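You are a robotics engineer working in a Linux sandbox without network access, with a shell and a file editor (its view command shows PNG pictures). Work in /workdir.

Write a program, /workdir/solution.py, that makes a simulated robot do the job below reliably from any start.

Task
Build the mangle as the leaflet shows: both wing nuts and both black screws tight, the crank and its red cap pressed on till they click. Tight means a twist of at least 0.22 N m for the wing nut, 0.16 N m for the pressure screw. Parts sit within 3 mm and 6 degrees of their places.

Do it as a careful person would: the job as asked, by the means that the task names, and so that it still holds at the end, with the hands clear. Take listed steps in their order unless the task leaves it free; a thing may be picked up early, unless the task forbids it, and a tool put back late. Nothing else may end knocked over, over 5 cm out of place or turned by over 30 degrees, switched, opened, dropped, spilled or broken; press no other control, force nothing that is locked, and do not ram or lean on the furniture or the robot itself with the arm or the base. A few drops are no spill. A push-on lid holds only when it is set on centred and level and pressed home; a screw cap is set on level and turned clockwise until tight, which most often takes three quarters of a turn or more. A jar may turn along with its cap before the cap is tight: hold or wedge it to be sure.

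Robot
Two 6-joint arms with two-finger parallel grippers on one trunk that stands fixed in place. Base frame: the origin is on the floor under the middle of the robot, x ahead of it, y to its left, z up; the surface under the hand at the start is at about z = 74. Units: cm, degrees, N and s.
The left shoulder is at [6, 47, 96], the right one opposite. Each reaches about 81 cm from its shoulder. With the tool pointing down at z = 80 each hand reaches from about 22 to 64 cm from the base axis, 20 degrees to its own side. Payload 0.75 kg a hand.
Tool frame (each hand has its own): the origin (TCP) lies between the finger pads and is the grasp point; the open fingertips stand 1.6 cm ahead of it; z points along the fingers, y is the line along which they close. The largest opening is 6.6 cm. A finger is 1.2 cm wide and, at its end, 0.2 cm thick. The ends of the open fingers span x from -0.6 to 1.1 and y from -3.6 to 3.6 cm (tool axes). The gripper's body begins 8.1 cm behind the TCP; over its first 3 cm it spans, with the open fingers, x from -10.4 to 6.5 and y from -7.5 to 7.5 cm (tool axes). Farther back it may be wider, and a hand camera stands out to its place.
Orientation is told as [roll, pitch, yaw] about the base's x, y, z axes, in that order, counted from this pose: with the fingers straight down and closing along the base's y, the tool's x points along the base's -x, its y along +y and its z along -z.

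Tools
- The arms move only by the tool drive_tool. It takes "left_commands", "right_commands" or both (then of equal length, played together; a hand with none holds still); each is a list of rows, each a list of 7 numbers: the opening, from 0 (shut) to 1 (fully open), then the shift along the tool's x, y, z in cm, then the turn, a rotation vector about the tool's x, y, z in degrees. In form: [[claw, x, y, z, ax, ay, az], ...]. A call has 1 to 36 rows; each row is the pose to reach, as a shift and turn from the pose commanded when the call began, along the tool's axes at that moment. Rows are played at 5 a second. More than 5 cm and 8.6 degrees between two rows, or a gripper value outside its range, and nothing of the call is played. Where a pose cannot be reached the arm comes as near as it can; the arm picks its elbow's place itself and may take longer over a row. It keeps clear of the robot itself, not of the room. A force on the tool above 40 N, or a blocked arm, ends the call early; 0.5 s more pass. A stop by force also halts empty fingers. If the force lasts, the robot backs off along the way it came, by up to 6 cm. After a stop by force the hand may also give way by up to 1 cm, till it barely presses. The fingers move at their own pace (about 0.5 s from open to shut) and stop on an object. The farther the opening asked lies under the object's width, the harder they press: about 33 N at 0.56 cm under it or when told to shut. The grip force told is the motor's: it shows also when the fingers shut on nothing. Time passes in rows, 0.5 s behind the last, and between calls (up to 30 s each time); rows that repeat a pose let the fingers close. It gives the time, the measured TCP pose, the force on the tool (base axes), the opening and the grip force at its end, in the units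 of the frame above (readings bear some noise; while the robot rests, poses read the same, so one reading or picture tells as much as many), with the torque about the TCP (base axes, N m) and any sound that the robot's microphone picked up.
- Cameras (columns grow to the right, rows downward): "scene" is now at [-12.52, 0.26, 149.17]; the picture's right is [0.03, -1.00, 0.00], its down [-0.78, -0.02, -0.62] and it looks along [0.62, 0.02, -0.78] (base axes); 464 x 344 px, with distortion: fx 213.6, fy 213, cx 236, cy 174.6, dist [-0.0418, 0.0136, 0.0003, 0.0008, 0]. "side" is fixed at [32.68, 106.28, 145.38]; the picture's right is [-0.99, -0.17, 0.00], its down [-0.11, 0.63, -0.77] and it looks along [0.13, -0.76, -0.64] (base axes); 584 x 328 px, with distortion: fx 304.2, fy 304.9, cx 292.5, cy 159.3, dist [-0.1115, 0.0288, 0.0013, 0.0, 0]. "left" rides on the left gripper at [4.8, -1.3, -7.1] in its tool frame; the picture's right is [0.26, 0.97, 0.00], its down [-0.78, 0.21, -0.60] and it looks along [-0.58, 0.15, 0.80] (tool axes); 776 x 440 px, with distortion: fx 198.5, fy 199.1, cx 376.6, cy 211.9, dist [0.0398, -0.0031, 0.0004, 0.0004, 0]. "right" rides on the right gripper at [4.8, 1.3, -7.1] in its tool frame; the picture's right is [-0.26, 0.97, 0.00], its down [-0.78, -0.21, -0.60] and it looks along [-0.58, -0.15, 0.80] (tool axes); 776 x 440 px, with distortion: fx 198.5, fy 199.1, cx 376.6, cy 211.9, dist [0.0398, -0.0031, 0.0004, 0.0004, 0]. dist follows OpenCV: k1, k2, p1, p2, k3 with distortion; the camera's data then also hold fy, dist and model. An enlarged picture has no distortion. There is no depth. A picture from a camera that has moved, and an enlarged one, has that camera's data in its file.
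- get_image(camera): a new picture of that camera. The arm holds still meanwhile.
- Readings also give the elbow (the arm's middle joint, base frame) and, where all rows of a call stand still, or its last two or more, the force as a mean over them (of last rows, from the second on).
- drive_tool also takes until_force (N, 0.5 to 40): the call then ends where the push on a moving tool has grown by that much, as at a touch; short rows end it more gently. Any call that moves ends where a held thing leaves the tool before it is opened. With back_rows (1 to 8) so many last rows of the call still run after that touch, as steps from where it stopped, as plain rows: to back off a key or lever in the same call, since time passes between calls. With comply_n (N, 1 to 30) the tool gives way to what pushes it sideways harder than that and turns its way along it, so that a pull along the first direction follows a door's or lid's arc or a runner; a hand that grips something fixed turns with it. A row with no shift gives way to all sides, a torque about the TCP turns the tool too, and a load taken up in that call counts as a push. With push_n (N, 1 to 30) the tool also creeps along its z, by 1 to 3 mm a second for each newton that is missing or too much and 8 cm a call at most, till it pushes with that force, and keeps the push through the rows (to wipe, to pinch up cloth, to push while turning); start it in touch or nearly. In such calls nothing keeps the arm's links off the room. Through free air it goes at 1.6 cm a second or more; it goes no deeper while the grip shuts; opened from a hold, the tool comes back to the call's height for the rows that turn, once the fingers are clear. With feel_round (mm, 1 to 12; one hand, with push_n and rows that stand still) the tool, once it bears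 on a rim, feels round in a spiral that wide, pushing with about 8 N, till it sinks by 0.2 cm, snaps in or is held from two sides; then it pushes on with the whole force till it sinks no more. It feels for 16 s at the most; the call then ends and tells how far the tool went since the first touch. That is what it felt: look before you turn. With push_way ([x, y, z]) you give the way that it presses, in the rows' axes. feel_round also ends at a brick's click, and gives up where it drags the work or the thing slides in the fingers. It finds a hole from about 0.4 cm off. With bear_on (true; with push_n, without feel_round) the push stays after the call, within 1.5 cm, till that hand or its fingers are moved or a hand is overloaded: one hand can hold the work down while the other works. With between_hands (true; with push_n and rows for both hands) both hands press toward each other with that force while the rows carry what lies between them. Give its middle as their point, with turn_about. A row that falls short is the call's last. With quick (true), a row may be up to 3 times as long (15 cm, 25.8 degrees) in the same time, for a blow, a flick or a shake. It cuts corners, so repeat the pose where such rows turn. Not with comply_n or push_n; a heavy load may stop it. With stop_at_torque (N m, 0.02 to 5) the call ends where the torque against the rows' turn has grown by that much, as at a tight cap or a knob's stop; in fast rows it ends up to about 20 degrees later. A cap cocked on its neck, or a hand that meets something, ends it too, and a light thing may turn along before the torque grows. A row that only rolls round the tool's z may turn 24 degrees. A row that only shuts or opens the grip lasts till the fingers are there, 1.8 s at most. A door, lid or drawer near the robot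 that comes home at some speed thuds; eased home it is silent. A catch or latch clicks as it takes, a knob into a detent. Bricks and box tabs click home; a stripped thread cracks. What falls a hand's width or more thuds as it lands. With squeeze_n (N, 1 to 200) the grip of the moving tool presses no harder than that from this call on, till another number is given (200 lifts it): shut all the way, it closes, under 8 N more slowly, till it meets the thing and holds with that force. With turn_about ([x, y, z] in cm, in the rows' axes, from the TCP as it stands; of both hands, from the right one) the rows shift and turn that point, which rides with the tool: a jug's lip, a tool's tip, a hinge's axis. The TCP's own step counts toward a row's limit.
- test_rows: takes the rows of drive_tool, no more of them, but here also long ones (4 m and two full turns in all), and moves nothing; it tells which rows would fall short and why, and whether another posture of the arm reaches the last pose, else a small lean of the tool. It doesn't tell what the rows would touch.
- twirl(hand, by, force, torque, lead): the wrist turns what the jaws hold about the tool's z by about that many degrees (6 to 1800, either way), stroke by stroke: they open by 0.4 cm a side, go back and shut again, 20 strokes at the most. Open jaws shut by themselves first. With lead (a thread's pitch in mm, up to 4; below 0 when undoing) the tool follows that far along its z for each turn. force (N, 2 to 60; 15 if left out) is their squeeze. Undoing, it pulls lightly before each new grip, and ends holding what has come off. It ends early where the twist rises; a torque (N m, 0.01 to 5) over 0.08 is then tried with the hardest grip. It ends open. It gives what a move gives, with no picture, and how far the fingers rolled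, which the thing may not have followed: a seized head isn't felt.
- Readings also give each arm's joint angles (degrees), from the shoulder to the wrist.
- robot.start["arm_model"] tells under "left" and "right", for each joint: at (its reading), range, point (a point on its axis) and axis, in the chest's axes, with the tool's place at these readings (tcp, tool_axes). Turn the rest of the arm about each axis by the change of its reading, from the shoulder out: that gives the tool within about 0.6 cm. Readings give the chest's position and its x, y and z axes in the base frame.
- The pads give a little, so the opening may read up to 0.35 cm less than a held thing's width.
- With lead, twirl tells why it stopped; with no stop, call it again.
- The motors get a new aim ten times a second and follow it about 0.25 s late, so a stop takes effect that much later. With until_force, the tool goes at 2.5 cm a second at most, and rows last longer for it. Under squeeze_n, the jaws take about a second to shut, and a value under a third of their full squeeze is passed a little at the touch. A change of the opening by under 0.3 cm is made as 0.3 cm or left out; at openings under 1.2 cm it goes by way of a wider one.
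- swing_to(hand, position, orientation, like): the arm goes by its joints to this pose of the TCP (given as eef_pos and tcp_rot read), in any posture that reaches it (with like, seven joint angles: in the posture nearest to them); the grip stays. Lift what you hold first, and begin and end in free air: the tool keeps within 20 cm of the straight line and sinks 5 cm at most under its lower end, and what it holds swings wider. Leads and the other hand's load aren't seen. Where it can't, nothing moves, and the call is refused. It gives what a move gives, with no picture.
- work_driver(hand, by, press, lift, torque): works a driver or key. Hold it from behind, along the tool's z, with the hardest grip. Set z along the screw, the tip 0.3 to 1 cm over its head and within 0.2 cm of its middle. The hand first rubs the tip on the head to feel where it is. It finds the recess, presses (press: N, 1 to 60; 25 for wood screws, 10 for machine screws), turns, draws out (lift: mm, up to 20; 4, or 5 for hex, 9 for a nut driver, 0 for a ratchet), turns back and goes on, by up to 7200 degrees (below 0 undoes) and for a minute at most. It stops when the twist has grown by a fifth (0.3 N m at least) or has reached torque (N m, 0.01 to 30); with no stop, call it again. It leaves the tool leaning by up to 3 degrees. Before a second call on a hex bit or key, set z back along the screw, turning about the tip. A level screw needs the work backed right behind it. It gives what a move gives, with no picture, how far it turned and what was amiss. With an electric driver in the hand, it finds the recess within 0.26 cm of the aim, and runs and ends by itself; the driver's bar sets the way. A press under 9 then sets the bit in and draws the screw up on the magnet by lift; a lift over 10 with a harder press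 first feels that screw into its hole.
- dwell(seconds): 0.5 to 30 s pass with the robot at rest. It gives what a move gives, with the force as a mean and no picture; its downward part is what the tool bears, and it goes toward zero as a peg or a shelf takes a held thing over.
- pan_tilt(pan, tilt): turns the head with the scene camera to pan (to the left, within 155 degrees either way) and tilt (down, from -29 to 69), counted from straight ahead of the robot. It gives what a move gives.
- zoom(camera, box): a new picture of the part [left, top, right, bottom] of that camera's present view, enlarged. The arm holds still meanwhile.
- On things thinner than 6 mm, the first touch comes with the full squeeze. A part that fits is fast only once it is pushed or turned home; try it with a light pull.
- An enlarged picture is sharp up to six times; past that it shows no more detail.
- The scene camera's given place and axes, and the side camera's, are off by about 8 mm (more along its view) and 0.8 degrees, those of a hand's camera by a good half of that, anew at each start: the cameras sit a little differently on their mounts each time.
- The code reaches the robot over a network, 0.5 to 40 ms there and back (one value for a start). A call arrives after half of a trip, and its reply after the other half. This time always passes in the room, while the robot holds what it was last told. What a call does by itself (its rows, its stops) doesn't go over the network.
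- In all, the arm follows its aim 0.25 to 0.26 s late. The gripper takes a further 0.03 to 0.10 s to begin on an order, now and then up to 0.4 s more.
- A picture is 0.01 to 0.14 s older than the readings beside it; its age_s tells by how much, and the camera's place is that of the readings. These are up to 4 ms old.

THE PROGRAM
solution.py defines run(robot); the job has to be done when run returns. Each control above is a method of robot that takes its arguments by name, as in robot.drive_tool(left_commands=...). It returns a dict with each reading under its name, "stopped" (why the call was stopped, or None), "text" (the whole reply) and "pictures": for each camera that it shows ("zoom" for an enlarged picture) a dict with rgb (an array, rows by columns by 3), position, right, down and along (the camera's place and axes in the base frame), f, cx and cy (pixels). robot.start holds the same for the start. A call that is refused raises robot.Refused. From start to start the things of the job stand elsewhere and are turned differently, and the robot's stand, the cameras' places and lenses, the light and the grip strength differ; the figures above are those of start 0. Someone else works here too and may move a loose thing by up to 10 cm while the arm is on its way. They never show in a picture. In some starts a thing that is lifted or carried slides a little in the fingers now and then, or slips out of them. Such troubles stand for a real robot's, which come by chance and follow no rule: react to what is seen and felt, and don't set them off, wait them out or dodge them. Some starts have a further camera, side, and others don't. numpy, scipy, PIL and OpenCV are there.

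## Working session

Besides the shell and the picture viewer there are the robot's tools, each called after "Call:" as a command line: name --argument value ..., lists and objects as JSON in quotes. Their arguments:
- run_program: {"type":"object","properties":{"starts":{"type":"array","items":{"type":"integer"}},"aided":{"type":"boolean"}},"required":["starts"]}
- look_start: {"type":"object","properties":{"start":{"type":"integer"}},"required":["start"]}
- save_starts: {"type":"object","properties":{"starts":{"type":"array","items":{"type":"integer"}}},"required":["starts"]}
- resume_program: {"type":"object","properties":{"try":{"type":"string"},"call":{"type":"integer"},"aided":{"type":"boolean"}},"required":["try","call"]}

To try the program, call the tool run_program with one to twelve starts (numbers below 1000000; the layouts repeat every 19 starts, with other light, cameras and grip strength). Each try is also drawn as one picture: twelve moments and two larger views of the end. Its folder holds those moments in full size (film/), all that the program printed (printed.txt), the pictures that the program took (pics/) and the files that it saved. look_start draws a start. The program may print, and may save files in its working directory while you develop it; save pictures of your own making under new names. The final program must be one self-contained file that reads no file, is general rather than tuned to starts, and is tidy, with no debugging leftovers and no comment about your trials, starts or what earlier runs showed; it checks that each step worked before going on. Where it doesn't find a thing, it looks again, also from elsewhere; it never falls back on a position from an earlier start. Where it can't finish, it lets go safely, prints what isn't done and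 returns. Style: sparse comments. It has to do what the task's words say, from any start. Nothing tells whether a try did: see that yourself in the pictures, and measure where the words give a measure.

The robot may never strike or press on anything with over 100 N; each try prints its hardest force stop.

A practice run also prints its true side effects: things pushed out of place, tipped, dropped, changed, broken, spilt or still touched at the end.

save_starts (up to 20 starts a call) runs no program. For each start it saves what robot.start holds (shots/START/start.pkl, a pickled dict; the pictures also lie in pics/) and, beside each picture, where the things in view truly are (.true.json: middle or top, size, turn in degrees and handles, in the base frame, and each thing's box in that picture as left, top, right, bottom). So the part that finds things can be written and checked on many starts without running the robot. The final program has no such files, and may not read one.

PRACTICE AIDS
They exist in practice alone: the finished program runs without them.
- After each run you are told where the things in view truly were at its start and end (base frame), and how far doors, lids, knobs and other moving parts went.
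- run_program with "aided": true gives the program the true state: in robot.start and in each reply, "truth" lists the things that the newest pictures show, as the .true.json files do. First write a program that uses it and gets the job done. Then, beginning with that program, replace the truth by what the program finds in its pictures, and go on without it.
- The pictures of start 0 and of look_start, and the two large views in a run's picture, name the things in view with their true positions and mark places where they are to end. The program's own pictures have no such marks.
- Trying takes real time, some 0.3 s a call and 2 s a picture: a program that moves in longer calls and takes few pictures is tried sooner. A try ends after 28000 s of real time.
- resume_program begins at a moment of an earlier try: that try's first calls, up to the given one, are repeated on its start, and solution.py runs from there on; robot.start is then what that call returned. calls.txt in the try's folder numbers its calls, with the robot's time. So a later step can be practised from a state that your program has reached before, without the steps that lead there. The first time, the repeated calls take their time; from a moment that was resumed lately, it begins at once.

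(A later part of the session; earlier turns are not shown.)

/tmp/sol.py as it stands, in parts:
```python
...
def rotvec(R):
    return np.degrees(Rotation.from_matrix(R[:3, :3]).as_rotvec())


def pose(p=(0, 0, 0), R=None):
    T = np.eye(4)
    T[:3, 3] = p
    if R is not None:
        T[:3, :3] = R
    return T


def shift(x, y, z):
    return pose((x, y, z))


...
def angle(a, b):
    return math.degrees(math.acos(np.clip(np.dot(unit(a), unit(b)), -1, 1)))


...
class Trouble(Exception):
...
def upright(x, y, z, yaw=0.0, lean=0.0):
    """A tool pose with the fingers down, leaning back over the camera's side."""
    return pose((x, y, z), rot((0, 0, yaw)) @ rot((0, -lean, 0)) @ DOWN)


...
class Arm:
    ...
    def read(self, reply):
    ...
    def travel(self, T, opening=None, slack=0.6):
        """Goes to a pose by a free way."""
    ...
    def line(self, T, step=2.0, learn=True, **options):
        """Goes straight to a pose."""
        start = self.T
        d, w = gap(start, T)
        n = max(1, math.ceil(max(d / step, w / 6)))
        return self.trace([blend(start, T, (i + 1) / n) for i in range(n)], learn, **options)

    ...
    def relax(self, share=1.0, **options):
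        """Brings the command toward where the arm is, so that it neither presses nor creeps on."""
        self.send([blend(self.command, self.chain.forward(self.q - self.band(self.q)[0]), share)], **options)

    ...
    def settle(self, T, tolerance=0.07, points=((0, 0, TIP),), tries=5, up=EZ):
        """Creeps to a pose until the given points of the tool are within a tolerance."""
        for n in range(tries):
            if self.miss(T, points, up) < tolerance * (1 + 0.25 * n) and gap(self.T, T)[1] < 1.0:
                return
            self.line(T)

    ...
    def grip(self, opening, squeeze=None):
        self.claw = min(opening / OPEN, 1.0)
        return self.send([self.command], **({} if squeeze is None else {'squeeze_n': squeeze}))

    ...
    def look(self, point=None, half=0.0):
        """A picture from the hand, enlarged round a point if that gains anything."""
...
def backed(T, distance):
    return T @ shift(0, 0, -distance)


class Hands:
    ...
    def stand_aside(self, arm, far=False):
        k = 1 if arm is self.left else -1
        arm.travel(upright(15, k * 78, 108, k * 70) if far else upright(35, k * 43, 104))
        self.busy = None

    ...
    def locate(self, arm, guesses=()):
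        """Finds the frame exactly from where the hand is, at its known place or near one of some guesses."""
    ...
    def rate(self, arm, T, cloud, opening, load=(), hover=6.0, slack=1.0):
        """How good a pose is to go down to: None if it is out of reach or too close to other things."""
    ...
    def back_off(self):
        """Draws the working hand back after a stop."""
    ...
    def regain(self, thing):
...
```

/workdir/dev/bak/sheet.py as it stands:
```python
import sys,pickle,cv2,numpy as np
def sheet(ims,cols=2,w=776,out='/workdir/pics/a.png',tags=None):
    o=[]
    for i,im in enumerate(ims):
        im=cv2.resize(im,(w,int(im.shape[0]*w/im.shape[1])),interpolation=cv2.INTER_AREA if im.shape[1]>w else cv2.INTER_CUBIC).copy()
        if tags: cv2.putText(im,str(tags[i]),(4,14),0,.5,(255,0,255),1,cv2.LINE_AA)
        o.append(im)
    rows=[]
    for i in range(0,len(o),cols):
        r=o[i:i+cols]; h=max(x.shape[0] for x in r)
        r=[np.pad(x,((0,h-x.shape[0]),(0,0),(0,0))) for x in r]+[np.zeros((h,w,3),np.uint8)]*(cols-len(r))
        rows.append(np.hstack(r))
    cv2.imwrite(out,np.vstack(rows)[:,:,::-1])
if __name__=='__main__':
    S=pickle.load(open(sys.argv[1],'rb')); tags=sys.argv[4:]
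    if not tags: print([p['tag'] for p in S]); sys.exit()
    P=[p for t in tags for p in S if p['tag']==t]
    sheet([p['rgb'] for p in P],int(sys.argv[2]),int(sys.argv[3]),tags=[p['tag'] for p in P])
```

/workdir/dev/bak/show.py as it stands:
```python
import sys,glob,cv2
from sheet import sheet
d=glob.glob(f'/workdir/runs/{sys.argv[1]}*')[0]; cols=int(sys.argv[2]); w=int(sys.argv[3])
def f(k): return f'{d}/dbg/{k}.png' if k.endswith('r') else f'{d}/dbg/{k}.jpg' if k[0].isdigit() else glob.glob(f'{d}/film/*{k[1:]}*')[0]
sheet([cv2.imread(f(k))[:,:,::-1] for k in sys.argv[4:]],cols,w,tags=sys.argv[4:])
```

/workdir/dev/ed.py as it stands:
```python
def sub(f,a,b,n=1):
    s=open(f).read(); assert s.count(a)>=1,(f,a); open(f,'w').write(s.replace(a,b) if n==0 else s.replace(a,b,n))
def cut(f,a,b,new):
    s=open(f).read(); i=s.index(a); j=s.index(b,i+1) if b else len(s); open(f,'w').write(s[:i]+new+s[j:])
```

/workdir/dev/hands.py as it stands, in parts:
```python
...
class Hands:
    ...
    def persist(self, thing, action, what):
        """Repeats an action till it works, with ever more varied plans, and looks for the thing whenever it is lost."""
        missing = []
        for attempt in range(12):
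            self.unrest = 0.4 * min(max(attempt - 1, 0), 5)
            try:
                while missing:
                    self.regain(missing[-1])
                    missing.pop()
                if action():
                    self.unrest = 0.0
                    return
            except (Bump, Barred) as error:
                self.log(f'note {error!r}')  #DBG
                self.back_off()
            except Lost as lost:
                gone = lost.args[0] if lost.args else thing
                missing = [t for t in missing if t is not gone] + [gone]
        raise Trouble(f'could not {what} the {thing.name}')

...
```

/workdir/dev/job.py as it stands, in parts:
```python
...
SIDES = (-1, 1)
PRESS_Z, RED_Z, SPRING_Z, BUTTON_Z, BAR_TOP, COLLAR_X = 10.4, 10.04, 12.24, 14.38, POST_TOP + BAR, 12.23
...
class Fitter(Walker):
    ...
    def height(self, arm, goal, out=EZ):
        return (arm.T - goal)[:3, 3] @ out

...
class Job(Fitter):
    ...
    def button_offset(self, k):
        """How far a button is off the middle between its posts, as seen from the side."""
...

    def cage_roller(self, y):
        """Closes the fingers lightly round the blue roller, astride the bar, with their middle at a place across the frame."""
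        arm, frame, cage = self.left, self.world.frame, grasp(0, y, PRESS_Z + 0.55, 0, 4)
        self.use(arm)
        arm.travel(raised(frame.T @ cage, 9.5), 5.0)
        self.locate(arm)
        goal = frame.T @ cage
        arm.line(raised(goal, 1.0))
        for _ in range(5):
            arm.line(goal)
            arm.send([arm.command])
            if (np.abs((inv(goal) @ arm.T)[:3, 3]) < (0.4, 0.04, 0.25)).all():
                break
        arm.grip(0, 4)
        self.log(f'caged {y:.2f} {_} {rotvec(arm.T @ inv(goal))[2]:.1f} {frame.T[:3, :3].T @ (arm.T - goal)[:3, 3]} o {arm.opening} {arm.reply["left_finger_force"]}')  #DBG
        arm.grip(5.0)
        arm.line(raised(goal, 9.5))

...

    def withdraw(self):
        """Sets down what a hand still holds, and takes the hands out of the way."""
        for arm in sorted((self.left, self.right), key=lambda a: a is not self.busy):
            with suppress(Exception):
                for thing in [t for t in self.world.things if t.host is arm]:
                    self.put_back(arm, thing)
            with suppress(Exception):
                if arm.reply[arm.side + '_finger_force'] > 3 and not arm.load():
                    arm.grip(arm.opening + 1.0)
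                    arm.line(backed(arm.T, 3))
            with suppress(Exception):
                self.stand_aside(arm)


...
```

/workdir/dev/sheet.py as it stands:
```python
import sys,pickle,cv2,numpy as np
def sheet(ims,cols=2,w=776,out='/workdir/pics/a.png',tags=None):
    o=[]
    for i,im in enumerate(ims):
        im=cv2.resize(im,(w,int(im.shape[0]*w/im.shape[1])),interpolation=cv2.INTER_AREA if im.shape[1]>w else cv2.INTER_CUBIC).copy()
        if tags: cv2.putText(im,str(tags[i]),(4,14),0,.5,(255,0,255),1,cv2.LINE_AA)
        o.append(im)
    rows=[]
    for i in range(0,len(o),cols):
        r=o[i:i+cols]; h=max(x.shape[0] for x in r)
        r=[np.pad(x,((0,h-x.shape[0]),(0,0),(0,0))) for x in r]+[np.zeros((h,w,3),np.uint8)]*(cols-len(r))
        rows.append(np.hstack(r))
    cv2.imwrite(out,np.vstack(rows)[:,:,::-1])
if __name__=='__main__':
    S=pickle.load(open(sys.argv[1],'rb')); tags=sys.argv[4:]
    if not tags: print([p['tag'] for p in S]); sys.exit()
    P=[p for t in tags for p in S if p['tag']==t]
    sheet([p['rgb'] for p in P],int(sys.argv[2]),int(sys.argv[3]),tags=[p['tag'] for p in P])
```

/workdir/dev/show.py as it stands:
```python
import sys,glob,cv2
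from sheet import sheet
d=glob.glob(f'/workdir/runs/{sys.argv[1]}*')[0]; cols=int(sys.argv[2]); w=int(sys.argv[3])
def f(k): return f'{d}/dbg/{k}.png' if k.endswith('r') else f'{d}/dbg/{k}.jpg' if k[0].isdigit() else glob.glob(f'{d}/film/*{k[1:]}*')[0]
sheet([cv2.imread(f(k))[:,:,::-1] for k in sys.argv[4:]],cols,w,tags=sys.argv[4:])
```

```bash
cd /workdir/dev; cat ed.py; cat > /tmp/e.py <<'EOF'
from ed import *
cut('job.py','    def cage_roller(self, y):','    def withdraw(self):','''    def pinch_bearing(self, arm, k):
        """Shuts the fingers on the edges of a red bearing's outer flange, which sets it square in its slot."""
        frame, opening = self.world.frame, 4.8
        cloud = self.world.cloud([t for t in self.world.things if t.name in IN_SLOTS])
        pinches = (upright(k * (WALL_X + 0.7), 0, RED_Z + 1.6, 90 + 90 * k, lean) @ shift(0.15, 0, -TIP) for lean in (70, 62, 54, 46))
        P = next((P for P in pinches if self.rate(arm, backed(frame.T @ P, 2), cloud, opening) is not None), None)
        if P is None:
            raise Barred
        self.busy = arm
        arm.travel(backed(frame.T @ P, 7), opening)
        self.locate(arm)
        goal = frame.T @ P
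        arm.line(backed(goal, 1.5))
        arm.settle(backed(goal, 0.5), 0.08, tries=3)
        arm.line(backed(goal, -0.15), 0.25, False)
        self.log(f'at wall {k} lean {angle(P[:3, 2], -EZ):.0f} {frame.T[:3, :3].T @ (arm.T - goal)[:3, 3]} {frame.T[:3, :3].T @ rotvec(arm.T @ inv(goal))} f {frame.T[:3, :3].T @ arm.force}')  #DBG
        arm.grip(0, 40)
        self.log(f'caged {k} {frame.T[:3, :3].T @ (arm.T - goal)[:3, 3]} {frame.T[:3, :3].T @ rotvec(arm.T @ inv(goal))} f {frame.T[:3, :3].T @ arm.force} o {arm.opening}', arm.look(goal[:3, 3], 4))  #DBG

    def right_springs(self):
        """The blue roller tends to lie off the crest of the other, and so to lever its springs against the posts."""
        for attempt in range(12):
            try:
                if max(abs(self.button_offset(k)) for k in SIDES) < (0.21 if attempt < 5 else 0.26):
                    return
                for arm, k in ((self.right, 1), (self.left, -1)):
                    self.pinch_bearing(arm, k)
                for arm in (self.left, self.right):
                    arm.grip(4.8)
                for arm in (self.left, self.right):
                    arm.line(backed(arm.T, 6))
                self.stand_aside(self.right)
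            except (Bump, Barred):
                self.back_off()
            except Lost:
                self.regain(self.world.frame)
        raise Trouble('the springs still lean')

''')
EOF
cp job.py bak/job_cage.py; PYTHONPATH=. python /tmp/e.py; sed -n '/def pinch_bearing/,/def withdraw/p' job.py | head -5; sed -i 's/for attempt in range(12):\n            try:/X/' job.py; python - <<'EOF'
s=open('/workdir/dev/job.py').read()
s=s.replace("for attempt in range(12):\n            try:\n                if max","for attempt in range(4):\n            try:\n                if max")
open('/workdir/dev/job.py','w').write(s)
EOF
```

```text
def sub(f,a,b,n=1):
    s=open(f).read(); assert s.count(a)>=1,(f,a); open(f,'w').write(s.replace(a,b) if n==0 else s.replace(a,b,n))
def cut(f,a,b,new):
    s=open(f).read(); i=s.index(a); j=s.index(b,i+1) if b else len(s); open(f,'w').write(s[:i]+new+s[j:])
    def pinch_bearing(self, arm, k):
        """Shuts the fingers on the edges of a red bearing's outer flange, which sets it square in its slot."""
        frame, opening = self.world.frame, 4.8
        cloud = self.world.cloud([t for t in self.world.things if t.name in IN_SLOTS])
        pinches = (upright(k * (WALL_X + 0.7), 0, RED_Z + 1.6, 90 + 90 * k, lean) @ shift(0.15, 0, -TIP) for lean in (70, 62, 54, 46))
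```

Call:
resume_program --try "080_start221" --call 1266

```text
start 221: the program ran to its end; ended at 1978 s after 117 calls; force stops 0; side effects: none; picture: runs/081_start221/film.png
truly, at the start (base frame, cm): mangle frame middle [56.2, 8.6, 83.8], turned -101.0 degrees; drip pan middle [66.7, -19.8, 75.0], turned -103.0 degrees; drive roller middle [48.0, 29.2, 76.8], turned -79.0 degrees; pressure roller middle [45.1, 36.4, 76.8], turned -79.0 degrees; top bar middle [36.9, 7.2, 75.3], turned -99.0 degrees; brass bearing middle [30.8, -8.9, 75.1], turned -94.0 degrees; sliding bearing middle [37.9, -9.8, 75.7], turned -97.0 degrees; coil spring middle [50.8, -11.6, 75.4], turned -92.0 degrees; spring button middle [31.8, -21.6, 74.7], turned -57.0 degrees; feed board middle [52.1, 47.1, 74.5], turned -2.0 degrees; brass bearing middle [32.1, -16.2, 75.1], turned -75.0 degrees; sliding bearing middle [40.7, -15.4, 75.7], turned -72.0 degrees; coil spring middle [39.6, -24.0, 75.4], turned -75.0 degrees; spring button middle [34.5, -29.3, 74.7], turned -72.0 degrees; feed board middle [54.7, 57.0, 74.5], turned -8.0 degrees; wing nut middle [45.2, -9.6, 75.0], turned 1.0 degrees
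truly, at the end (base frame, cm): mangle frame middle [34.2, 12.8, 83.8], turned -91.0 degrees; drip pan middle [34.2, 12.9, 76.6], turned -91.0 degrees; drive roller middle [34.2, 11.6, 80.4], turned 179.0 degrees; pressure roller middle [34.3, 13.0, 84.3], turned 179.0 degrees; top bar middle [34.3, 12.9, 91.9], turned -91.0 degrees; brass bearing middle [34.4, 23.4, 79.7], turned 89.0 degrees; sliding bearing middle [34.4, 23.3, 85.6], turned -92.0 degrees; coil spring middle [34.5, 23.4, 87.5], turned -60.0 degrees; spring button middle [34.5, 23.4, 89.0], turned 90.0 degrees; feed board middle [40.0, 12.8, 81.7], turned 89.0 degrees; brass bearing middle [34.0, 2.4, 79.7], turned -91.0 degrees; sliding bearing middle [34.1, 2.4, 85.6], turned 91.0 degrees; coil spring middle [34.2, 2.4, 87.5], turned 89.0 degrees; spring button middle [34.1, 2.5, 89.0], turned 86.0 degrees; feed board middle [28.6, 13.0, 81.7], turned -91.0 degrees; wing nut middle [31.3, 23.4, 92.8], turned 20.0 degrees
v/job.py", line 615, in right_springs
    raise Trouble('the springs still lean')
world.Trouble: the springs still lean

real 267 cpu 8 MB 191
```

```bash
cd /workdir/dev; ./lg 081 | head -80
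```

```text
[1269 1806s] locate 0.53 n 391 fix [0.09 -0.05 -0.08 -0.24 -0.05 -0.1 ] <1>
[1270 1806s] button -1 0.63 n 146 -0.38 [3.93 -2.83 0. ] <2>
[1273 1816s] locate 0.53 n 399 fix [0.04 -0.04 -0. -0.38 -0.1 -0.32] <3>
[1274 1816s] button 1 0.57 n 162 0.32 [-4.51 2.65 0. ] <4>
[1276 1819s] locate 0.53 n 293 fix [-0.04 -0.04 0. -0.25 -0.04 -0.2 ] <5>
[1281 1823s] at wall 1 lean 70 [0.27 0.3 -0.32] [-0.97 -0.22 -0.85] f [7.04 -1.85 1.2 ]
[1283 1825s] caged 1 [0.23 0.11 -0.37] [-0.89 -0.14 -0.53] f [11.18 -3.97 3.8 ] o 3.72 <6>
[1285 1830s] locate 0.51 n 335 fix [0.05 -0.03 -0.03 -0.2 -0.01 0.07] <7>
[1289 1834s] at wall -1 lean 70 [-0.14 0.24 -0.06] [-0.04 0.04 0.28] f [-5.75 -2.42 0.8 ]
[1291 1836s] caged -1 [-0.1 0.15 -0.07] [-0.15 0.03 0.1 ] f [-7.51 -4.26 2.2 ] o 3.72 <8>
[1298 1848s] locate 0.53 n 383 fix [0.1 -0.05 -0.07 -0.24 -0.08 -0.12] <9>
[1299 1848s] button -1 0.60 n 153 -0.34 [3.05 -2.73 0. ] <10>
[1302 1859s] locate 0.54 n 396 fix [0.03 -0.06 -0.03 -0.32 -0.11 -0.27] <11>
[1303 1859s] button 1 0.61 n 173 0.06 [0.6 2.86 -0. ] <12>
[1305 1861s] locate 0.55 n 317 fix [-0.02 -0.04 -0.02 -0.24 -0.03 -0.16] <13>
[1310 1866s] at wall 1 lean 70 [0.25 0.12 -0.54] [-0.11 -0.24 -0.15] f [5.83 -1.28 1.7 ]
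[1312 1867s] caged 1 [0.25 0.1 -0.56] [0.05 -0.27 -0.02] f [7.27 -3.15 1.3 ] o 3.7 <14>
[1314 1872s] locate 0.53 n 331 fix [0.03 -0.05 -0.01 -0.27 -0. 0.07] <15>
[1317 1876s] at wall -1 lean 70 [-0.12 0.29 -0. ] [0.07 0.16 0.35] f [-3.76 -2.08 1.9 ]
[1319 1877s] caged -1 [-0.06 0.12 -0.05] [-0.1 0.06 0.08] f [-6.1 -4.73 3.8 ] o 3.72 <16>
[1326 1889s] locate 0.53 n 370 fix [0.1 -0.03 -0.05 -0.18 -0.1 -0.09] <17>
[1327 1889s] button -1 0.62 n 143 -0.40 [3.01 -2.47 0. ] <18>
[1330 1900s] locate 0.54 n 397 fix [0.03 -0.05 -0.04 -0.28 -0.09 -0.21] <19>
[1331 1900s] button 1 0.62 n 174 0.06 [0.89 2.87 -0. ] <20>
[1333 1902s] locate 0.53 n 316 fix [-0.01 -0.01 -0.03 -0.2 -0.03 -0.17] <21>
[1338 1907s] at wall 1 lean 70 [0.27 0.19 -0.25] [-0.42 -0.47 -0.52] f [5.45 -2.08 0.9 ]
[1340 1908s] caged 1 [0.26 0.1 -0.27] [-0.44 -0.37 -0.22] f [7.79 -4.03 2.6 ] o 3.7 <22>
[1342 1914s] locate 0.51 n 341 fix [0.02 -0.07 0. -0.22 0.03 0.03] <23>
[1345 1917s] at wall -1 lean 70 [-0.12 0.27 -0.1 ] [0.08 0.12 0.52] f [-2.61 0.24 1.2 ]
[1347 1918s] caged -1 [-0.08 0.14 -0.13] [0.42 0.15 -0.13] f [-9.27 -5.9 4.8 ] o 3.72 <24>
[1354 1930s] locate 0.53 n 366 fix [0.08 -0.02 -0.04 -0.23 -0.1 -0.12] <25>
[1355 1930s] button -1 0.61 n 143 -0.37 [2.76 -2.43 0. ] <26>
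[1358 1941s] locate 0.54 n 386 fix [0.05 -0.05 -0.07 -0.26 -0.12 -0.21] <27>
[1359 1941s] button 1 0.62 n 173 0.05 [0.59 3. -0. ] <28>
[1361 1944s] locate 0.55 n 303 fix [-0. -0.03 -0.04 -0.21 -0.03 -0.12] <29>
[1366 1948s] at wall 1 lean 70 [0.27 0.26 -0.54] [0.09 -0.44 -0.19] f [7.44 -1.84 0.9 ]
[1368 1950s] caged 1 [0.26 0.12 -0.59] [0.24 -0.57 0.25] f [10.8 -4.56 2.6 ] o 3.7 <30>
[1370 1955s] locate 0.51 n 338 fix [0.03 -0.06 0.03 -0.14 -0.01 0.03] <31>
[1374 1959s] at wall -1 lean 70 [-0.1 0.26 0. ] [0.3 -0.1 0.32] f [-3.57 -1.28 1.8 ]
[1376 1961s] caged -1 [-0.08 0.13 -0.04] [0.42 -0.09 -0.1 ] f [-6.5 -4.54 3.6 ] o 3.7 <32>
 File "solution.py", line 10, in run
 job.py", line 615, in right_springs
world.Trouble: the springs still lean
```

```bash
cd /workdir/dev; python show.py 081 2 776 2r 10r 12r 8r 16r 18r
```

```text
(no output)
```

View /workdir/pics/a.png

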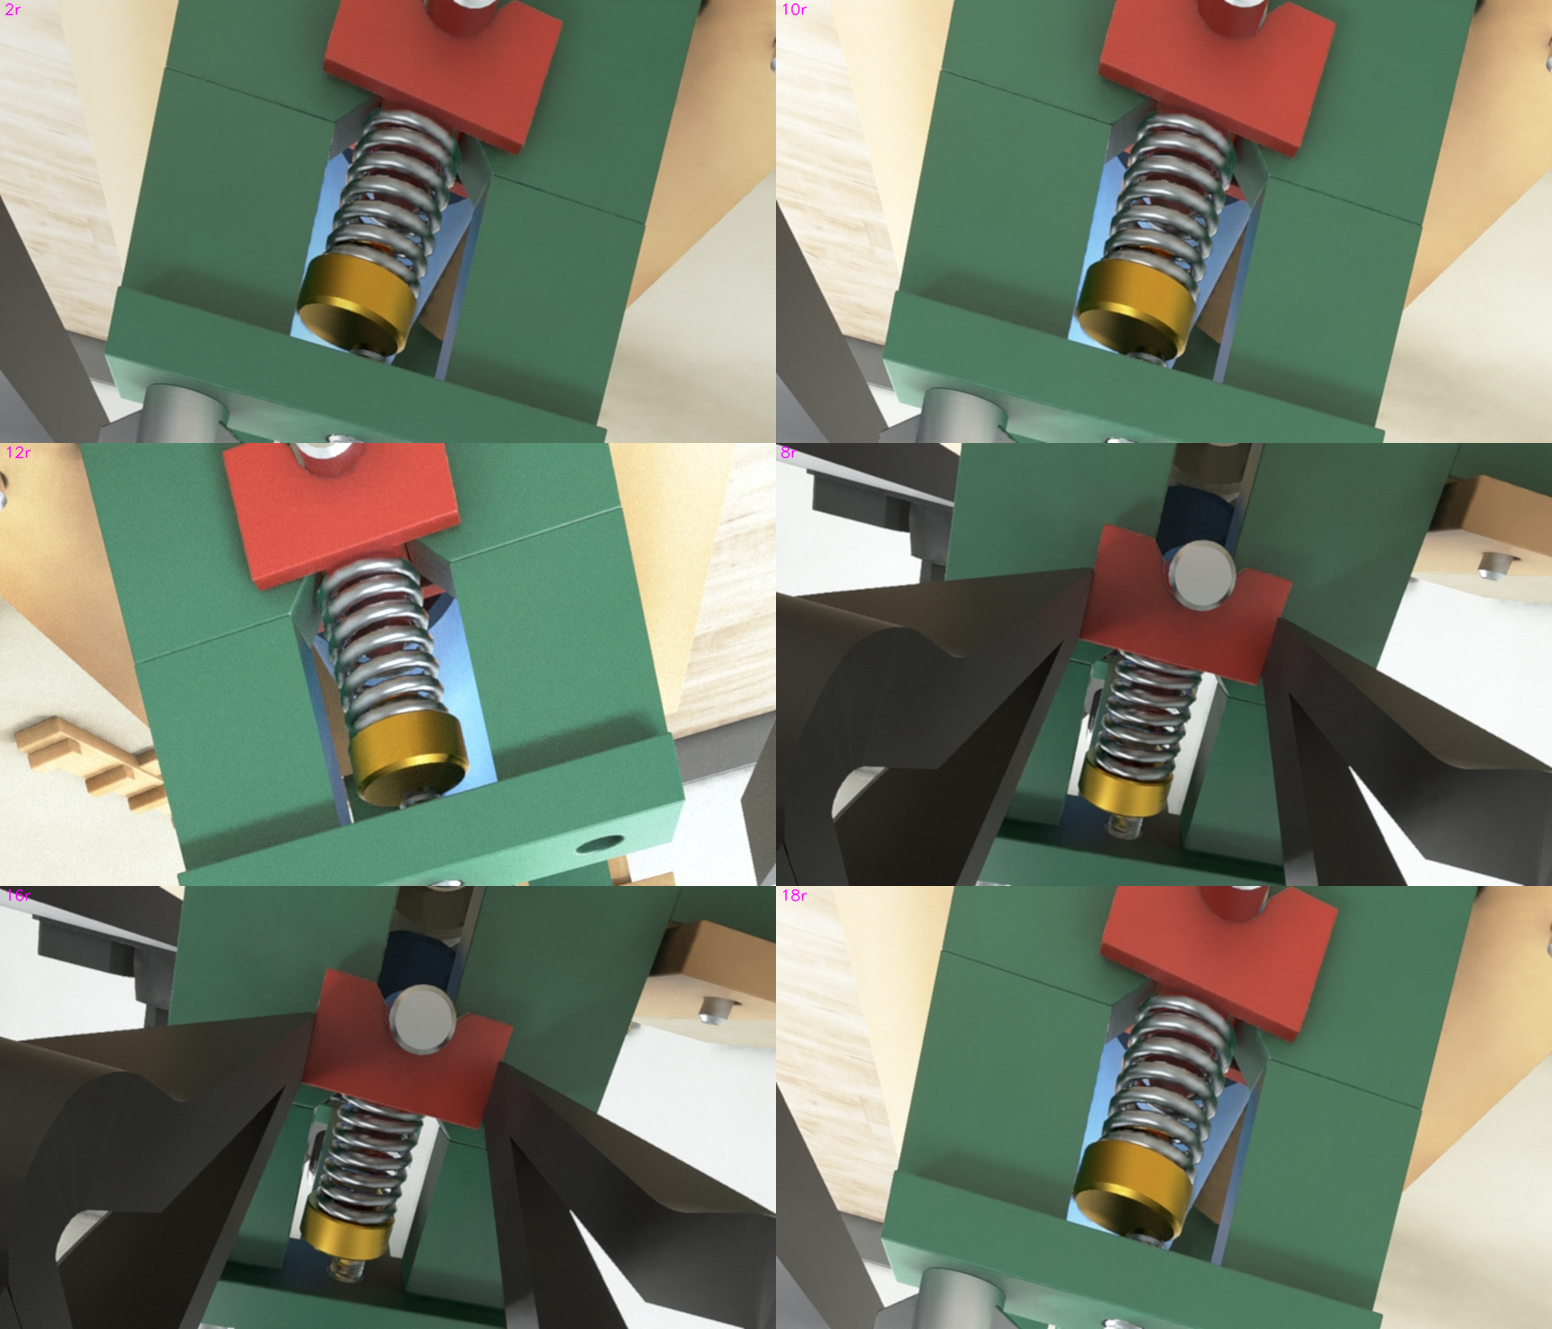

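```bash
cd /workdir/dev; cat > /tmp/e.py <<'EOF'
from ed import *
sub('job.py','''    def pinch_bearing(self, arm, k):
        """Shuts the fingers on the edges of a red bearing's outer flange, which sets it square in its slot."""''','''    def pinch_bearing(self, arm, k, aim):
        """Shuts the fingers on the edges of a red bearing's outer flange, which sets it square, and leads it across its slot."""''')
sub('job.py','''        self.log(f'caged {k} {frame.T[:3, :3].T @ (arm.T - goal)[:3, 3]} {frame.T[:3, :3].T @ rotvec(arm.T @ inv(goal))} f {frame.T[:3, :3].T @ arm.force} o {arm.opening}', arm.look(goal[:3, 3], 4))  #DBG
''','''        across = frame.T[:3, 1]
        for _ in range(2):
            arm.line(pose(arm.T[:3, 3] + (aim - self.height(arm, goal, across)) * across, goal[:3, :3]), learn=False)
            self.log(f'caged {k} {aim:.2f} {frame.T[:3, :3].T @ (arm.T - goal)[:3, 3]} {frame.T[:3, :3].T @ rotvec(arm.T @ inv(goal))} f {frame.T[:3, :3].T @ arm.force} o {arm.opening}')  #DBG
        arm.relax()
        self.log(f'relaxed {k} {frame.T[:3, :3].T @ (arm.T - goal)[:3, 3]} f {frame.T[:3, :3].T @ arm.force}', arm.look(goal[:3, 3], 4))  #DBG
''')
sub('job.py','''        for attempt in range(4):
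            try:
                if max(abs(self.button_offset(k)) for k in SIDES) < (0.21 if attempt < 5 else 0.26):
                    return
                for arm, k in ((self.right, 1), (self.left, -1)):
                    self.pinch_bearing(arm, k)
''','''        aims = np.zeros(2)
        for attempt in range(14):
            try:
                offsets = np.array([self.button_offset(k) for k in SIDES])
                if np.abs(offsets).max() < (0.21 if attempt < 6 else 0.26):
                    return
                aims = np.clip(aims + 0.4 * offsets, -0.4, 0.4)
                self.pinch_bearing(self.right, 1, aims[1])
                self.pinch_bearing(self.left, -1, aims[0])
''')
EOF
PYTHONPATH=. python /tmp/e.py
```

```text
(no output)
```

Call:
resume_program --try "080_start221" --call 1266

```text
start 221: the program ran to its end; ended at 1869 s after 44 calls; force stops 0; side effects: none; picture: runs/082_start221/film.png
truly, at the start (base frame, cm): mangle frame middle [56.2, 8.6, 83.8], turned -101.0 degrees; drip pan middle [66.7, -19.8, 75.0], turned -103.0 degrees; drive roller middle [48.0, 29.2, 76.8], turned -79.0 degrees; pressure roller middle [45.1, 36.4, 76.8], turned -79.0 degrees; top bar middle [36.9, 7.2, 75.3], turned -99.0 degrees; brass bearing middle [30.8, -8.9, 75.1], turned -94.0 degrees; sliding bearing middle [37.9, -9.8, 75.7], turned -97.0 degrees; coil spring middle [50.8, -11.6, 75.4], turned -92.0 degrees; spring button middle [31.8, -21.6, 74.7], turned -57.0 degrees; feed board middle [52.1, 47.1, 74.5], turned -2.0 degrees; brass bearing middle [32.1, -16.2, 75.1], turned -75.0 degrees; sliding bearing middle [40.7, -15.4, 75.7], turned -72.0 degrees; coil spring middle [39.6, -24.0, 75.4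], turned -75.0 degrees; spring button middle [34.5, -29.3, 74.7], turned -72.0 degrees; feed board middle [54.7, 57.0, 74.5], turned -8.0 degrees; wing nut middle [45.2, -9.6, 75.0], turned 1.0 degrees
truly, at the end (base frame, cm): mangle frame middle [34.2, 12.8, 83.8], turned -91.0 degrees; drive roller middle [34.2, 11.6, 80.4], turned 179.0 degrees; pressure roller middle [34.3, 13.0, 84.3], turned 179.0 degrees; top bar middle [34.3, 12.9, 91.9], turned -91.0 degrees; brass bearing middle [34.4, 23.4, 79.7], turned 89.0 degrees; sliding bearing middle [34.3, 23.4, 85.6], turned -91.0 degrees; coil spring middle [34.3, 23.4, 87.5], turned -54.0 degrees; spring button middle [34.3, 23.4, 89.0], turned 96.0 degrees; feed board middle [40.0, 12.8, 81.7], turned 89.0 degrees; brass bearing middle [34.0, 2.4, 79.7], turned -91.0 degrees; sliding bearing middle [34.1, 2.4, 85.6], turned 89.0 degrees; coil spring middle [34.1, 2.4, 87.5], turned 85.0 degrees; spring button middle [34.1, 2.5, 89.0], turned 82.0 degrees; feed board middle [28.6, 13.0, 81.7], turned -91.0 degrees; wing nut middle [31.3, 23.4, 92.8], turned 20.0 degrees; pressure screw middle [34.4, 23.4, 93.0], turned -139.0 degrees
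real 116 cpu 4 MB 189
```

```bash
cd /workdir/dev; ./lg 082 | grep -v locate | head -60; ./lg 080_start222 'saved put_screws' | cut -c1-150 | head -70
```

```text
[1270 1806s] button -1 0.63 n 140 -0.42 [3.87 -2.92 0. ] <2>
[1274 1816s] button 1 0.57 n 160 0.33 [-4.84 2.82 0. ] <4>
[1281 1823s] at wall 1 lean 70 [0.27 0.21 -0.33] [0.11 -0.39 -0.34] f [6.75 -2.26 1.4 ]
[1283 1825s] caged 1 0.13 [0.27 0.09 -0.36] [0.39 0.07 0.31] f [4.26 -2.71 2.7 ] o 3.72
[1284 1826s] caged 1 0.13 [0.26 0.1 -0.37] [-0.39 -0.01 -0.04] f [5.3 -4.69 3.2 ] o 3.72
[1286 1826s] relaxed 1 [0.26 0.09 -0.37] f [0.73 -1.29 -0.1 ] <6>
[1291 1835s] at wall -1 lean 70 [-0.09 0.33 0.04] [0.28 0.09 0.15] f [-3.57 -1.27 1.4 ]
[1293 1837s] caged -1 -0.17 [-0.1 0.02 -0.01] [0.25 0. 0.28] f [-1.04 1.78 -3.1 ] o 3.72
[1294 1838s] caged -1 -0.17 [-0.1 -0.05 0. ] [-0.01 -0.01 0.42] f [-0.26 3.1 -4.1 ] o 3.72
[1296 1839s] relaxed -1 [-0.11 -0.04 -0.01] f [0.29 0.31 -2.2 ] <8>
[1304 1851s] button -1 0.63 n 175 -0.11 [0.63 -3.01 -0. ] <10>
[1308 1862s] button 1 0.65 n 174 0.03 [0.44 3. -0. ] <12>
[1308 1862s] === saved right_springs at call 1308
[949 1355s] === saved put_screws at call 949
[949 1355s] fetch board lean 0 height 0.2
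[952 1358s] locate 0.50 n 578 fix [0.1 0.07 0.08 -0.2 -0.04 0.24] <167>
[954 1364s] spot board 0.90 edges 0.87 <168>
[959 1369s] take board left miss [0.03 -0.03 0.04 0.11 0.12 -0.06] opening 5.72 settle [0.15, 0.06]
 [961] drive_tool stopped=stopped in row 25 (left hand): the held thing left the tool; the commanded pose is now the measured one heard=thud
[961 1377s] recover board near [53.09 26.88 74. ]
[965 1382s] search board 0.50 [52.96 22.36 75.7 ] [0. -0. 1.]
[969 1390s] search board 0.53 [52.4 23.09 75.7 ] [-0. -0. 1.] [(49, 1.0, 1.7), (47, -1.0, 2.7), (45, 1.0, 0.0), (31, 1.0, 7.7), (29, -1.0, 8.7)] <169>
[969 1390s] search board 0.53 [52.4 23.09 75.7 ] [-0. -0. 1.] [(49, 1.0, 1.7), (47, -1.0, 2.7), (45, 1.0, 0.0), (31, 1.0, 7.7), (29, -1.0, 8.7)] <170>
[971 1396s] side -104.89599057115647 [(0.04, 331), (0.24, 308)] <171>
[973 1404s] side 13.176496364696542 [(0.0, 0), (0.0, 0)] <172>
[973 1404s] search perch [51.05 22.32 78.97] [-0.04 -0.11 -0.99] <173>
[976 1414s] drag board left [7. 0. 0.] -0.35 lean 0 [-0.14 0.07 -0.79] f [-5.6 2.3 0.2]
[981 1420s] search board 0.56 [52.48 22.58 75.7 ] [-0. -0. 1.] [(47, 1.0, 1.7), (43, -1.0, 2.7), (41, 1.0, 0.0), (39, -1.0, 1.0), (24, -1.0, 8.7)] <17
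[981 1420s] search board 0.56 [52.48 22.58 75.7 ] [-0. -0. 1.] [(47, 1.0, 1.7), (43, -1.0, 2.7), (41, 1.0, 0.0), (39, -1.0, 1.0), (24, -1.0, 8.7)] <17
[983 1425s] side -106.53572474298028 [(0.02, 337), (0.26, 313)] <176>
[985 1432s] side 11.536762192872748 [(0.0, 0), (0.0, 0)] <177>
[985 1432s] search perch [51.18 22.07 78.86] [-0.05 -0.1 -0.99] <178>
[988 1444s] drag board left [7. 0. 0.] -0.35 lean 0 [-0.17 -0.16 -0.79] f [-5. 2.5 1.2]
[993 1452s] search board 0.56 [52.75 22.21 75.7 ] [-0. -0. 1.] [(46, 1.0, 1.7), (43, 1.0, 0.0), (43, -1.0, 2.7), (41, -1.0, 1.0), (32, -1.0, 1.0)] <17
[993 1452s] search board 0.56 [52.75 22.21 75.7 ] [-0. -0. 1.] [(46, 1.0, 1.7), (43, 1.0, 0.0), (43, -1.0, 2.7), (41, -1.0, 1.0), (32, -1.0, 1.0)] <18
[995 1458s] side -108.42637094981629 [(0.27, 327), (0.28, 310)] <181>
[997 1465s] side 9.64611598603674 [(0.0, 0), (0.0, 0)] <182>
[997 1465s] search perch [51.4 21.76 78.91] [-0.05 -0.09 -0.99] <183>
[1000 1474s] drag board left [7. 0. 0.] 0 lean 0 [-0.13 0.05 -0.94] f [-5.3 2.2 -0.1]
[1005 1481s] search board 0.52 [55.66 20.76 74. ] [-0. 0. 1.] [(55, 1.0, 0.0), (54, 1.0, 1.7), (52, -1.0, 1.0), (49, -1.0, 2.7), (45, 1.0, 1.7)] <184>
[1005 1481s] search board 0.52 [55.66 20.76 74. ] [-0. 0. 1.] [(55, 1.0, 0.0), (54, 1.0, 1.7), (52, -1.0, 1.0), (49, -1.0, 2.7), (45, 1.0, 1.7)] <185>
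[1007 1488s] side 7.505625720650452 [(0.0, 0), (0.0, 0)] <186>
[1007 1488s] search perch [54.61 21.72 72.9 ] [-0.1 0.57 -0.81] <187>
[1010 1498s] drag board left [7. 0. 0.] -0.35 lean 20 [-0.89 -1.72 -0.13] f [-16.3 1.5 15.4]
[1015 1504s] search board 0.41 [53.45 27.72 74. ] [-0. 0. 1.] [(17, 1.0, 0.0), (17, -1.0, 1.0), (14, 1.0, 1.7), (13, -1.0, 2.7)] <188>
[1015 1504s] search board 0.41 [53.45 27.72 74. ] [-0. 0. 1.] [(17, 1.0, 0.0), (17, -1.0, 1.0), (14, 1.0, 1.7), (13, -1.0, 2.7)] <189>
[1015 1504s] search perch [53.45 27.72 74.97] [0. 0. -1.] <190>
[1015 1504s] shift board by left to [58. 40.] 90 lean 24 tilt 180 to 180 span 5.8 5.8
[1017 1512s] spot board 0.46 edges 0.40 <191>
[1023 1518s] take board left miss [-0.03 0.04 -0.01 -0.25 0.35 0.08] opening 4.96 settle [0.28, 0.16, 0.11]
[1025 1520s] shift board by left to [58. 40.] 90 lean 24 tilt 180 to 180 span 5.8 5.8
[1027 1522s] spot board 0.48 edges 0.42 <192>
[1034 1530s] take board left miss [0.2 -0.16 0.1 0.02 0.24 -0.06] opening 4.96 settle [0.29, 0.22, 0.21, 0.24]
[1036 1532s] shift board by left to [58. 40.] 90 lean 24 tilt 180 to 180 span 5.8 5.8
[1038 1534s] spot board 0.48 edges 0.41 <193>
[1042 1540s] take board left miss [-0.03 0.02 -0.01 0.03 0.21 0.07] opening 4.94 settle [0.06]
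[1044 1542s] shift board by left to [58. 40.] 90 lean 24 tilt 180 to 180 span 5.8 5.8
[1046 1548s] spot board 0.34 edges 0.36 <194>
[1046 1548s] recover board near [53.58 26.98 74. ]
[1048 1553s] search board 0.51 [53.33 22.17 75.7 ] [0. -0. 1.]
[1052 1561s] search board 0.54 [52.71 22.91 75.7 ] [-0. -0. 1.] [(50, 1.0, 1.7), (47, -1.0, 2.7), (46, 1.0, 0.0), (43, -1.0, 1.0), (30, 1.0, 7.7)] <19
[1052 1561s] search board 0.54 [52.71 22.91 75.7 ] [-0. -0. 1.] [(50, 1.0, 1.7), (47, -1.0, 2.7), (46, 1.0, 0.0), (43, -1.0, 1.0), (30, 1.0, 7.7)] <19
[1054 1567s] side -106.52752659780712 [(0.03, 331), (0.02, 316)] <197>
[1056 1575s] side 11.544960338045916 [(0.0, 0), (0.0, 0)] <198>
[1056 1575s] search perch [51.36 22.18 78.95] [-0.04 -0.1 -0.99] <199>
[1059 1585s] drag board left [7. 0. 0.] -0.35 lean 0 [-0.13 -0.26 -0.76] f [-4.3 1.5 0.5]
[1064 1594s] search board 0.56 [52.97 22.3 75.7 ] [0. 0. 1.] [(45, 1.0, 1.7), (43, -1.0, 1.0), (42, -1.0, 2.7), (37, 1.0, 0.0), (29, 1.0, 0.0)] <200>
[1064 1594s] search board 0.56 [52.97 22.3 75.7 ] [0. 0. 1.] [(45, 1.0, 1.7), (43, -1.0, 1.0), (42, -1.0, 2.7), (37, 1.0, 0.0), (29, 1.0, 0.0)] <201>
[1066 1600s] side -108.89178997463088 [(0.27, 337), (0.28, 319)] <202>
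[1068 1607s] side 9.180696961222175 [(0.0, 0), (0.0, 0)] <203>
[1068 1607s] search perch [51.65 21.87 78.86] [-0.04 -0.09 -1. ] <204>
[1071 1616s] drag board left [7. 0. 0.] 0 lean 0 [-0.04 0.02 -0.81] f [-4.7 1.4 0.1]
[1076 1623s] search board 0.52 [55.86 20.74 74. ] [0. -0. 1.] [(58, 1.0, 0.0), (56, 1.0, 1.7), (54, -1.0, 1.0), (51, -1.0, 2.7), (45, 1.0, 1.7)] <205>
[1076 1623s] search board 0.52 [55.86 20.74 74. ] [0. -0. 1.] [(58, 1.0, 0.0), (56, 1.0, 1.7), (54, -1.0, 1.0), (51, -1.0, 2.7), (45, 1.0, 1.7)] <206>
[1078 1630s] side 6.837861190879295 [(0.0, 0), (0.0, 0)] <207>
[1078 1630s] search perch [54.82 21.61 72.8 ] [-0.15 0.57 -0.81] <208>
[1081 1639s] drag board left [7. 0. 0.] -0.35 lean 20 [-0.9 -1.74 -0.21] f [-7.6 0.8 5.1]
[1086 1647s] search board 0.00 [60.42 21.61 72.8 ] [-0.15 0.57 -0.81] [] <209>
[1086 1647s] search board 0.00 [60.42 21.61 72.8 ] [-0.15 0.57 -0.81] [] <210>
[1086 1647s] recover board near [60.42 21.61 74. ]
[1088 1651s] search board 0.45 [51.21 25.13 74. ] [-0. -0. 1.]
[1092 1658s] search board 0.49 [51. 24.47 75.7 ] [-0. -0. 1.] [(43, 1.0, 1.7), (40, -1.0, 2.7), (30, 1.0, 0.0), (29, -1.0, 1.0), (23, 1.0, 7.7)] <211>
[1092 1658s] search board 0.49 [51. 24.47 75.7 ] [-0. -0. 1.] [(43, 1.0, 1.7), (40, -1.0, 2.7), (30, 1.0, 0.0), (29, -1.0, 1.0), (23, 1.0, 7.7)] <212>
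```

```bash
cd /workdir/dev; python show.py 080_start222 2 776 169 170 171 173; ./lg 080_start218 'saved put_screws' | cut -c1-130 | grep -v "side\|locate" | head -75
```

```text
[872 1231s] === saved put_screws at call 872
[872 1231s] shift cap by left to [38. -2.] -30 lean 24 tilt 0 to 0 span 2.1 2.1
[875 1237s] spot cap 0.91 edges 0.93 <147>
[882 1244s] take cap left miss [0.08 0.09 0.14 0.09 -0.05 -0.38] opening 2.05 settle [0.27, 0.16, 0.12]
[885 1248s] holds cap 0.76 [-0.02 -0.01 -0.02 0. -0.18 0. ] 0.77 [-0.01 -0.02 -0.01 -0.18 -0.94 0.13] <148>
[889 1253s] fetch board lean 0 height 0.2
[893 1266s] spot board 0.91 edges 0.89 <150>
[900 1273s] take board left miss [-0.02 0.27 -0.15 -0.2 -0.2 -0.06] opening 5.7 settle [0.21, 0.45, 0.39, 0.17]
 [902] drive_tool stopped=stopped in row 12 (left hand): the held thing left the tool; the commanded pose is now the measured one 
[902 1278s] recover board near [50.83 62.42 74. ]
[906 1282s] search board 0.59 [55.45 52.7 74.97] [-0. -0. -1.]
[910 1290s] search board 0.64 [55.76 53.04 75.7 ] [-0. 0. 1.] [(151, 1.0, 1.7), (150, 1.0, 1.7), (131, -1.0, 1.0), (130, -1.0, 1.0
[910 1290s] search board 0.64 [55.76 53.04 75.7 ] [-0. 0. 1.] [(151, 1.0, 1.7), (150, 1.0, 1.7), (131, -1.0, 1.0), (130, -1.0, 1.0
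[914 1303s] search perch [55.55 52.91 76.63] [-0.11 -0.14 -0.98] <155>
[917 1312s] drag board left [3.5 -6.06 0. ] 0 lean 0 [0.26 0.18 -0.54] f [-4.5 0.5 0.8]
[922 1319s] search board 0.49 [55.62 52.28 75.7 ] [0. 0. 1.] [(50, 1.0, 1.7), (47, -1.0, 2.7), (9, 1.0, 0.0), (8, 1.0, 1.7), (8, 1
[922 1319s] search board 0.49 [55.62 52.28 75.7 ] [0. 0. 1.] [(50, 1.0, 1.7), (47, -1.0, 2.7), (9, 1.0, 0.0), (8, 1.0, 1.7), (8, 1
[926 1333s] search perch [55.78 52.81 76.73] [-0.09 -0.29 -0.95] <160>
[929 1342s] drag board left [3.5 -6.06 0. ] 0 lean 0 [0.19 0.01 -0.67] f [-4.7 0.5 1.6]
[934 1350s] search board 0.49 [54.12 51.72 75.7 ] [0. -0. 1.] [(52, 1.0, 1.7), (52, -1.0, 1.0), (49, -1.0, 2.7), (32, 1.0, 0.0), (
[934 1350s] search board 0.49 [54.12 51.72 75.7 ] [0. -0. 1.] [(52, 1.0, 1.7), (52, -1.0, 1.0), (49, -1.0, 2.7), (32, 1.0, 0.0), (
[938 1363s] search perch [55.89 52.77 76.64] [-0.09 -0.28 -0.96] <165>
[941 1372s] drag board left [3.5 -6.06 0. ] 0 lean 0 [0.07 0.1 -0.64] f [-4.1 1.1 2. ]
[946 1379s] search board 0.48 [57.26 52.36 75.7 ] [-0. 0. 1.] [(47, 1.0, 1.7), (16, 1.0, 1.7), (16, 1.0, 0.0), (13, -1.0, 2.7), (1
[946 1379s] search board 0.48 [57.26 52.36 75.7 ] [-0. 0. 1.] [(47, 1.0, 1.7), (16, 1.0, 1.7), (16, 1.0, 0.0), (13, -1.0, 2.7), (1
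[950 1390s] search perch [56.15 52.75 76.61] [-0.1 -0.28 -0.96] <170>
[953 1400s] drag board left [3.5 -6.06 0. ] 0 lean 0 [0.15 0.08 -0.6 ] f [-4.2 -1.3 0.7]
[958 1407s] search board 0.41 [59.96 52.37 74. ] [0. -0. 1.] [(32, 1.0, 0.0), (15, 1.0, 1.7), (15, -1.0, 2.7), (15, -1.0, 1.0), (1
[958 1407s] search board 0.41 [59.96 52.37 74. ] [0. -0. 1.] [(32, 1.0, 0.0), (15, 1.0, 1.7), (15, -1.0, 2.7), (15, -1.0, 1.0), (1
[962 1420s] search perch [56.42 52.68 76.6 ] [-0.1 -0.27 -0.96] <175>
[965 1431s] drag board left [1.22 -6.89 0. ] 0 lean 0 [0.16 0.36 -0.31] f [-3.1 0.5 2.6]
[970 1440s] search board 0.67 [56.41 49.02 75.7 ] [0. 0. 1.] [(197, 1.0, 1.7), (197, 1.0, 1.7), (180, -1.0, 2.7), (171, -1.0, 2.7)
[970 1440s] search board 0.67 [56.41 49.02 75.7 ] [0. 0. 1.] [(197, 1.0, 1.7), (197, 1.0, 1.7), (180, -1.0, 2.7), (171, -1.0, 2.7)
[972 1448s] search perch [56.41 49.02 76.67] [-0. 0. -1.] <179>
[975 1463s] drag board left [1.22 -6.89 0. ] 0 lean 20 [0.45 0.37 -0.17] f [-3.2 0.8 2.9]
[980 1476s] search board 0.69 [57.04 44.99 75.7 ] [-0. -0. 1.] [(195, 1.0, 1.7), (193, 1.0, 1.7), (176, -1.0, 2.7), (175, -1.0, 2.
[980 1476s] search board 0.69 [57.04 44.99 75.7 ] [-0. -0. 1.] [(195, 1.0, 1.7), (193, 1.0, 1.7), (176, -1.0, 2.7), (175, -1.0, 2.
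[982 1483s] search perch [57.04 44.99 76.67] [0. -0. -1.] <183>
[986 1497s] drag board left [6.58 -2.39 0. ] 0 lean 40 [0.1 -0.03 -0.41] f [-5.7 -0.6 0.8]
[991 1506s] search board 0.70 [59.02 44.01 75.7 ] [-0. -0. 1.] [(232, 1.0, 1.7), (228, 1.0, 1.7), (214, -1.0, 2.7), (212, -1.0, 2.
[991 1506s] search board 0.70 [59.02 44.01 75.7 ] [-0. -0. 1.] [(232, 1.0, 1.7), (228, 1.0, 1.7), (214, -1.0, 2.7), (212, -1.0, 2.
[993 1515s] search perch [59.75 44.06 76.39] [-0.11 -0.01 -0.99] <187>
[997 1530s] drag board left [-6.58 2.39 0. ] 0 lean 40 [0.45 -0.3 0.15] f [6.4 -0.1 3.4]
[1002 1540s] search board 0.69 [53.69 46.28 75.7 ] [-0. 0. 1.] [(228, 1.0, 1.7), (203, 1.0, 1.7), (187, -1.0, 2.7), (176, 1.0, 0.0
[1002 1540s] search board 0.69 [53.69 46.28 75.7 ] [-0. 0. 1.] [(228, 1.0, 1.7), (203, 1.0, 1.7), (187, -1.0, 2.7), (176, 1.0, 0.0
[1004 1548s] search perch [53.54 46.17 76.48] [-0.12 -0.03 -0.99] <191>
[1007 1561s] drag board left [-7. 0. 0.] 0 lean 40 [0.7 0.01 0.06] f [5. 0.3 2.9]
[1012 1571s] search board 0.72 [46.59 46.58 76.67] [-0. -0. -1.] [(257, -1.0, 2.7), (250, -1.0, 2.7), (238, 1.0, 1.7), (231, 1.0, 
[1012 1571s] search board 0.72 [46.59 46.58 76.67] [-0. -0. -1.] [(257, -1.0, 2.7), (250, -1.0, 2.7), (238, 1.0, 1.7), (231, 1.0, 
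[1016 1581s] search perch [46.88 46.38 76.34] [-0.1 -0.02 -0.99] <196>
[1020 1595s] drag board left [7. 0. 0.] 0 lean 40 [0.18 0.09 -0.18] f [-5.8 -0.6 6.1]
[1025 1606s] search board 0.77 [53.4 46.57 74.97] [-0. -0. -1.] [(347, -1.0, 1.0), (344, -1.0, 1.0), (341, -1.0, 2.7), (338, -1.0,
[1025 1606s] search board 0.77 [53.4 46.57 74.97] [-0. -0. -1.] [(347, -1.0, 1.0), (344, -1.0, 1.0), (341, -1.0, 2.7), (338, -1.0,
[1028 1617s] search perch [53.39 46.51 76.12] [-0.08 -0.04 -1. ] <200>
[1031 1630s] drag board left [6.58 -2.39 0. ] 0 lean 40 [-0.03 0.03 -0.55] f [-3.3 -1. 1.4]
[1036 1640s] search board 0.72 [55.52 46.18 74. ] [0. 0. 1.] [(262, 1.0, 0.0), (253, -1.0, 1.0), (244, 1.0, 1.7), (244, 1.0, 1.7),
[1036 1640s] search board 0.72 [55.52 46.18 74. ] [0. 0. 1.] [(262, 1.0, 0.0), (253, -1.0, 1.0), (244, 1.0, 1.7), (244, 1.0, 1.7),
[1038 1648s] search perch [55.52 46.18 74.97] [-0. 0. -1.] <204>
[1038 1648s] shift board by left to [31. 63.] 90 lean 0 tilt 180 to 180 span 5.8 5.8
[1040 1657s] spot board 0.67 edges 0.70 <205>
[1046 1662s] take board left miss [-0.1 0.07 -0.11 -0.06 0.18 -0.34] opening 5.78 settle [0.12, 0.09]
[1049 1667s] holds board 0.70 [-0. 0.02 -0.12 -0.62 -0.06 0.1 ] 0.79 [-0.25 -0.06 -0.11 -2.89 0.66 -0.17] <206>
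[1054 1672s] overturn left [31. 63. 74.]
[1056 1679s] spot board 0.66 edges 0.54 <207>
[1062 1685s] take board left miss [0.12 0.07 -0.03 -0.31 0.13 -0.07] opening 3.69 settle [0.28, 0.07]
[1065 1693s] holds board 0.16 [0. -0.12 -0.01 1.05 0.56 -0.66] 0.25 [0.12 -0.12 -0.46 0.23 12.05 1.35] <208>
 [1068] drive_tool stopped=stopped in row 11 (left hand): the held thing left the tool; the commanded pose is now the measured one
[1068 1699s] recover board near [33.01 68.64 74. ]
[1072 1706s] search board 0.64 [30.81 63.35 74. ] [0. 0. 1.]
[1076 1713s] search board 0.79 [30.71 63.07 74. ] [0. 0. 1.] [(431, 1.0, 0.0), (424, 1.0, 0.0), (366, -1.0, 1.0), (363, -1.0, 1.0)
[1076 1713s] search board 0.79 [30.71 63.07 74. ] [0. 0. 1.] [(431, 1.0, 0.0), (424, 1.0, 0.0), (366, -1.0, 1.0), (363, -1.0, 1.0)
[1080 1722s] shift board by left to [31. 63.] -90 lean 0 tilt 0 to 0 span 5.8 5.8
[1082 1730s] spot board 0.68 edges 0.53 <213>
[1090 1738s] take board left miss [-0.1 -0.14 -0.14 -0.27 -0. -0.03] opening 5.74 settle [0.23, 0.24, 0.16, 0.11]
 [1091] drive_tool stopped=stopped in row 2 (left hand): the held thing left the tool; the commanded pose is now the measured one 
```

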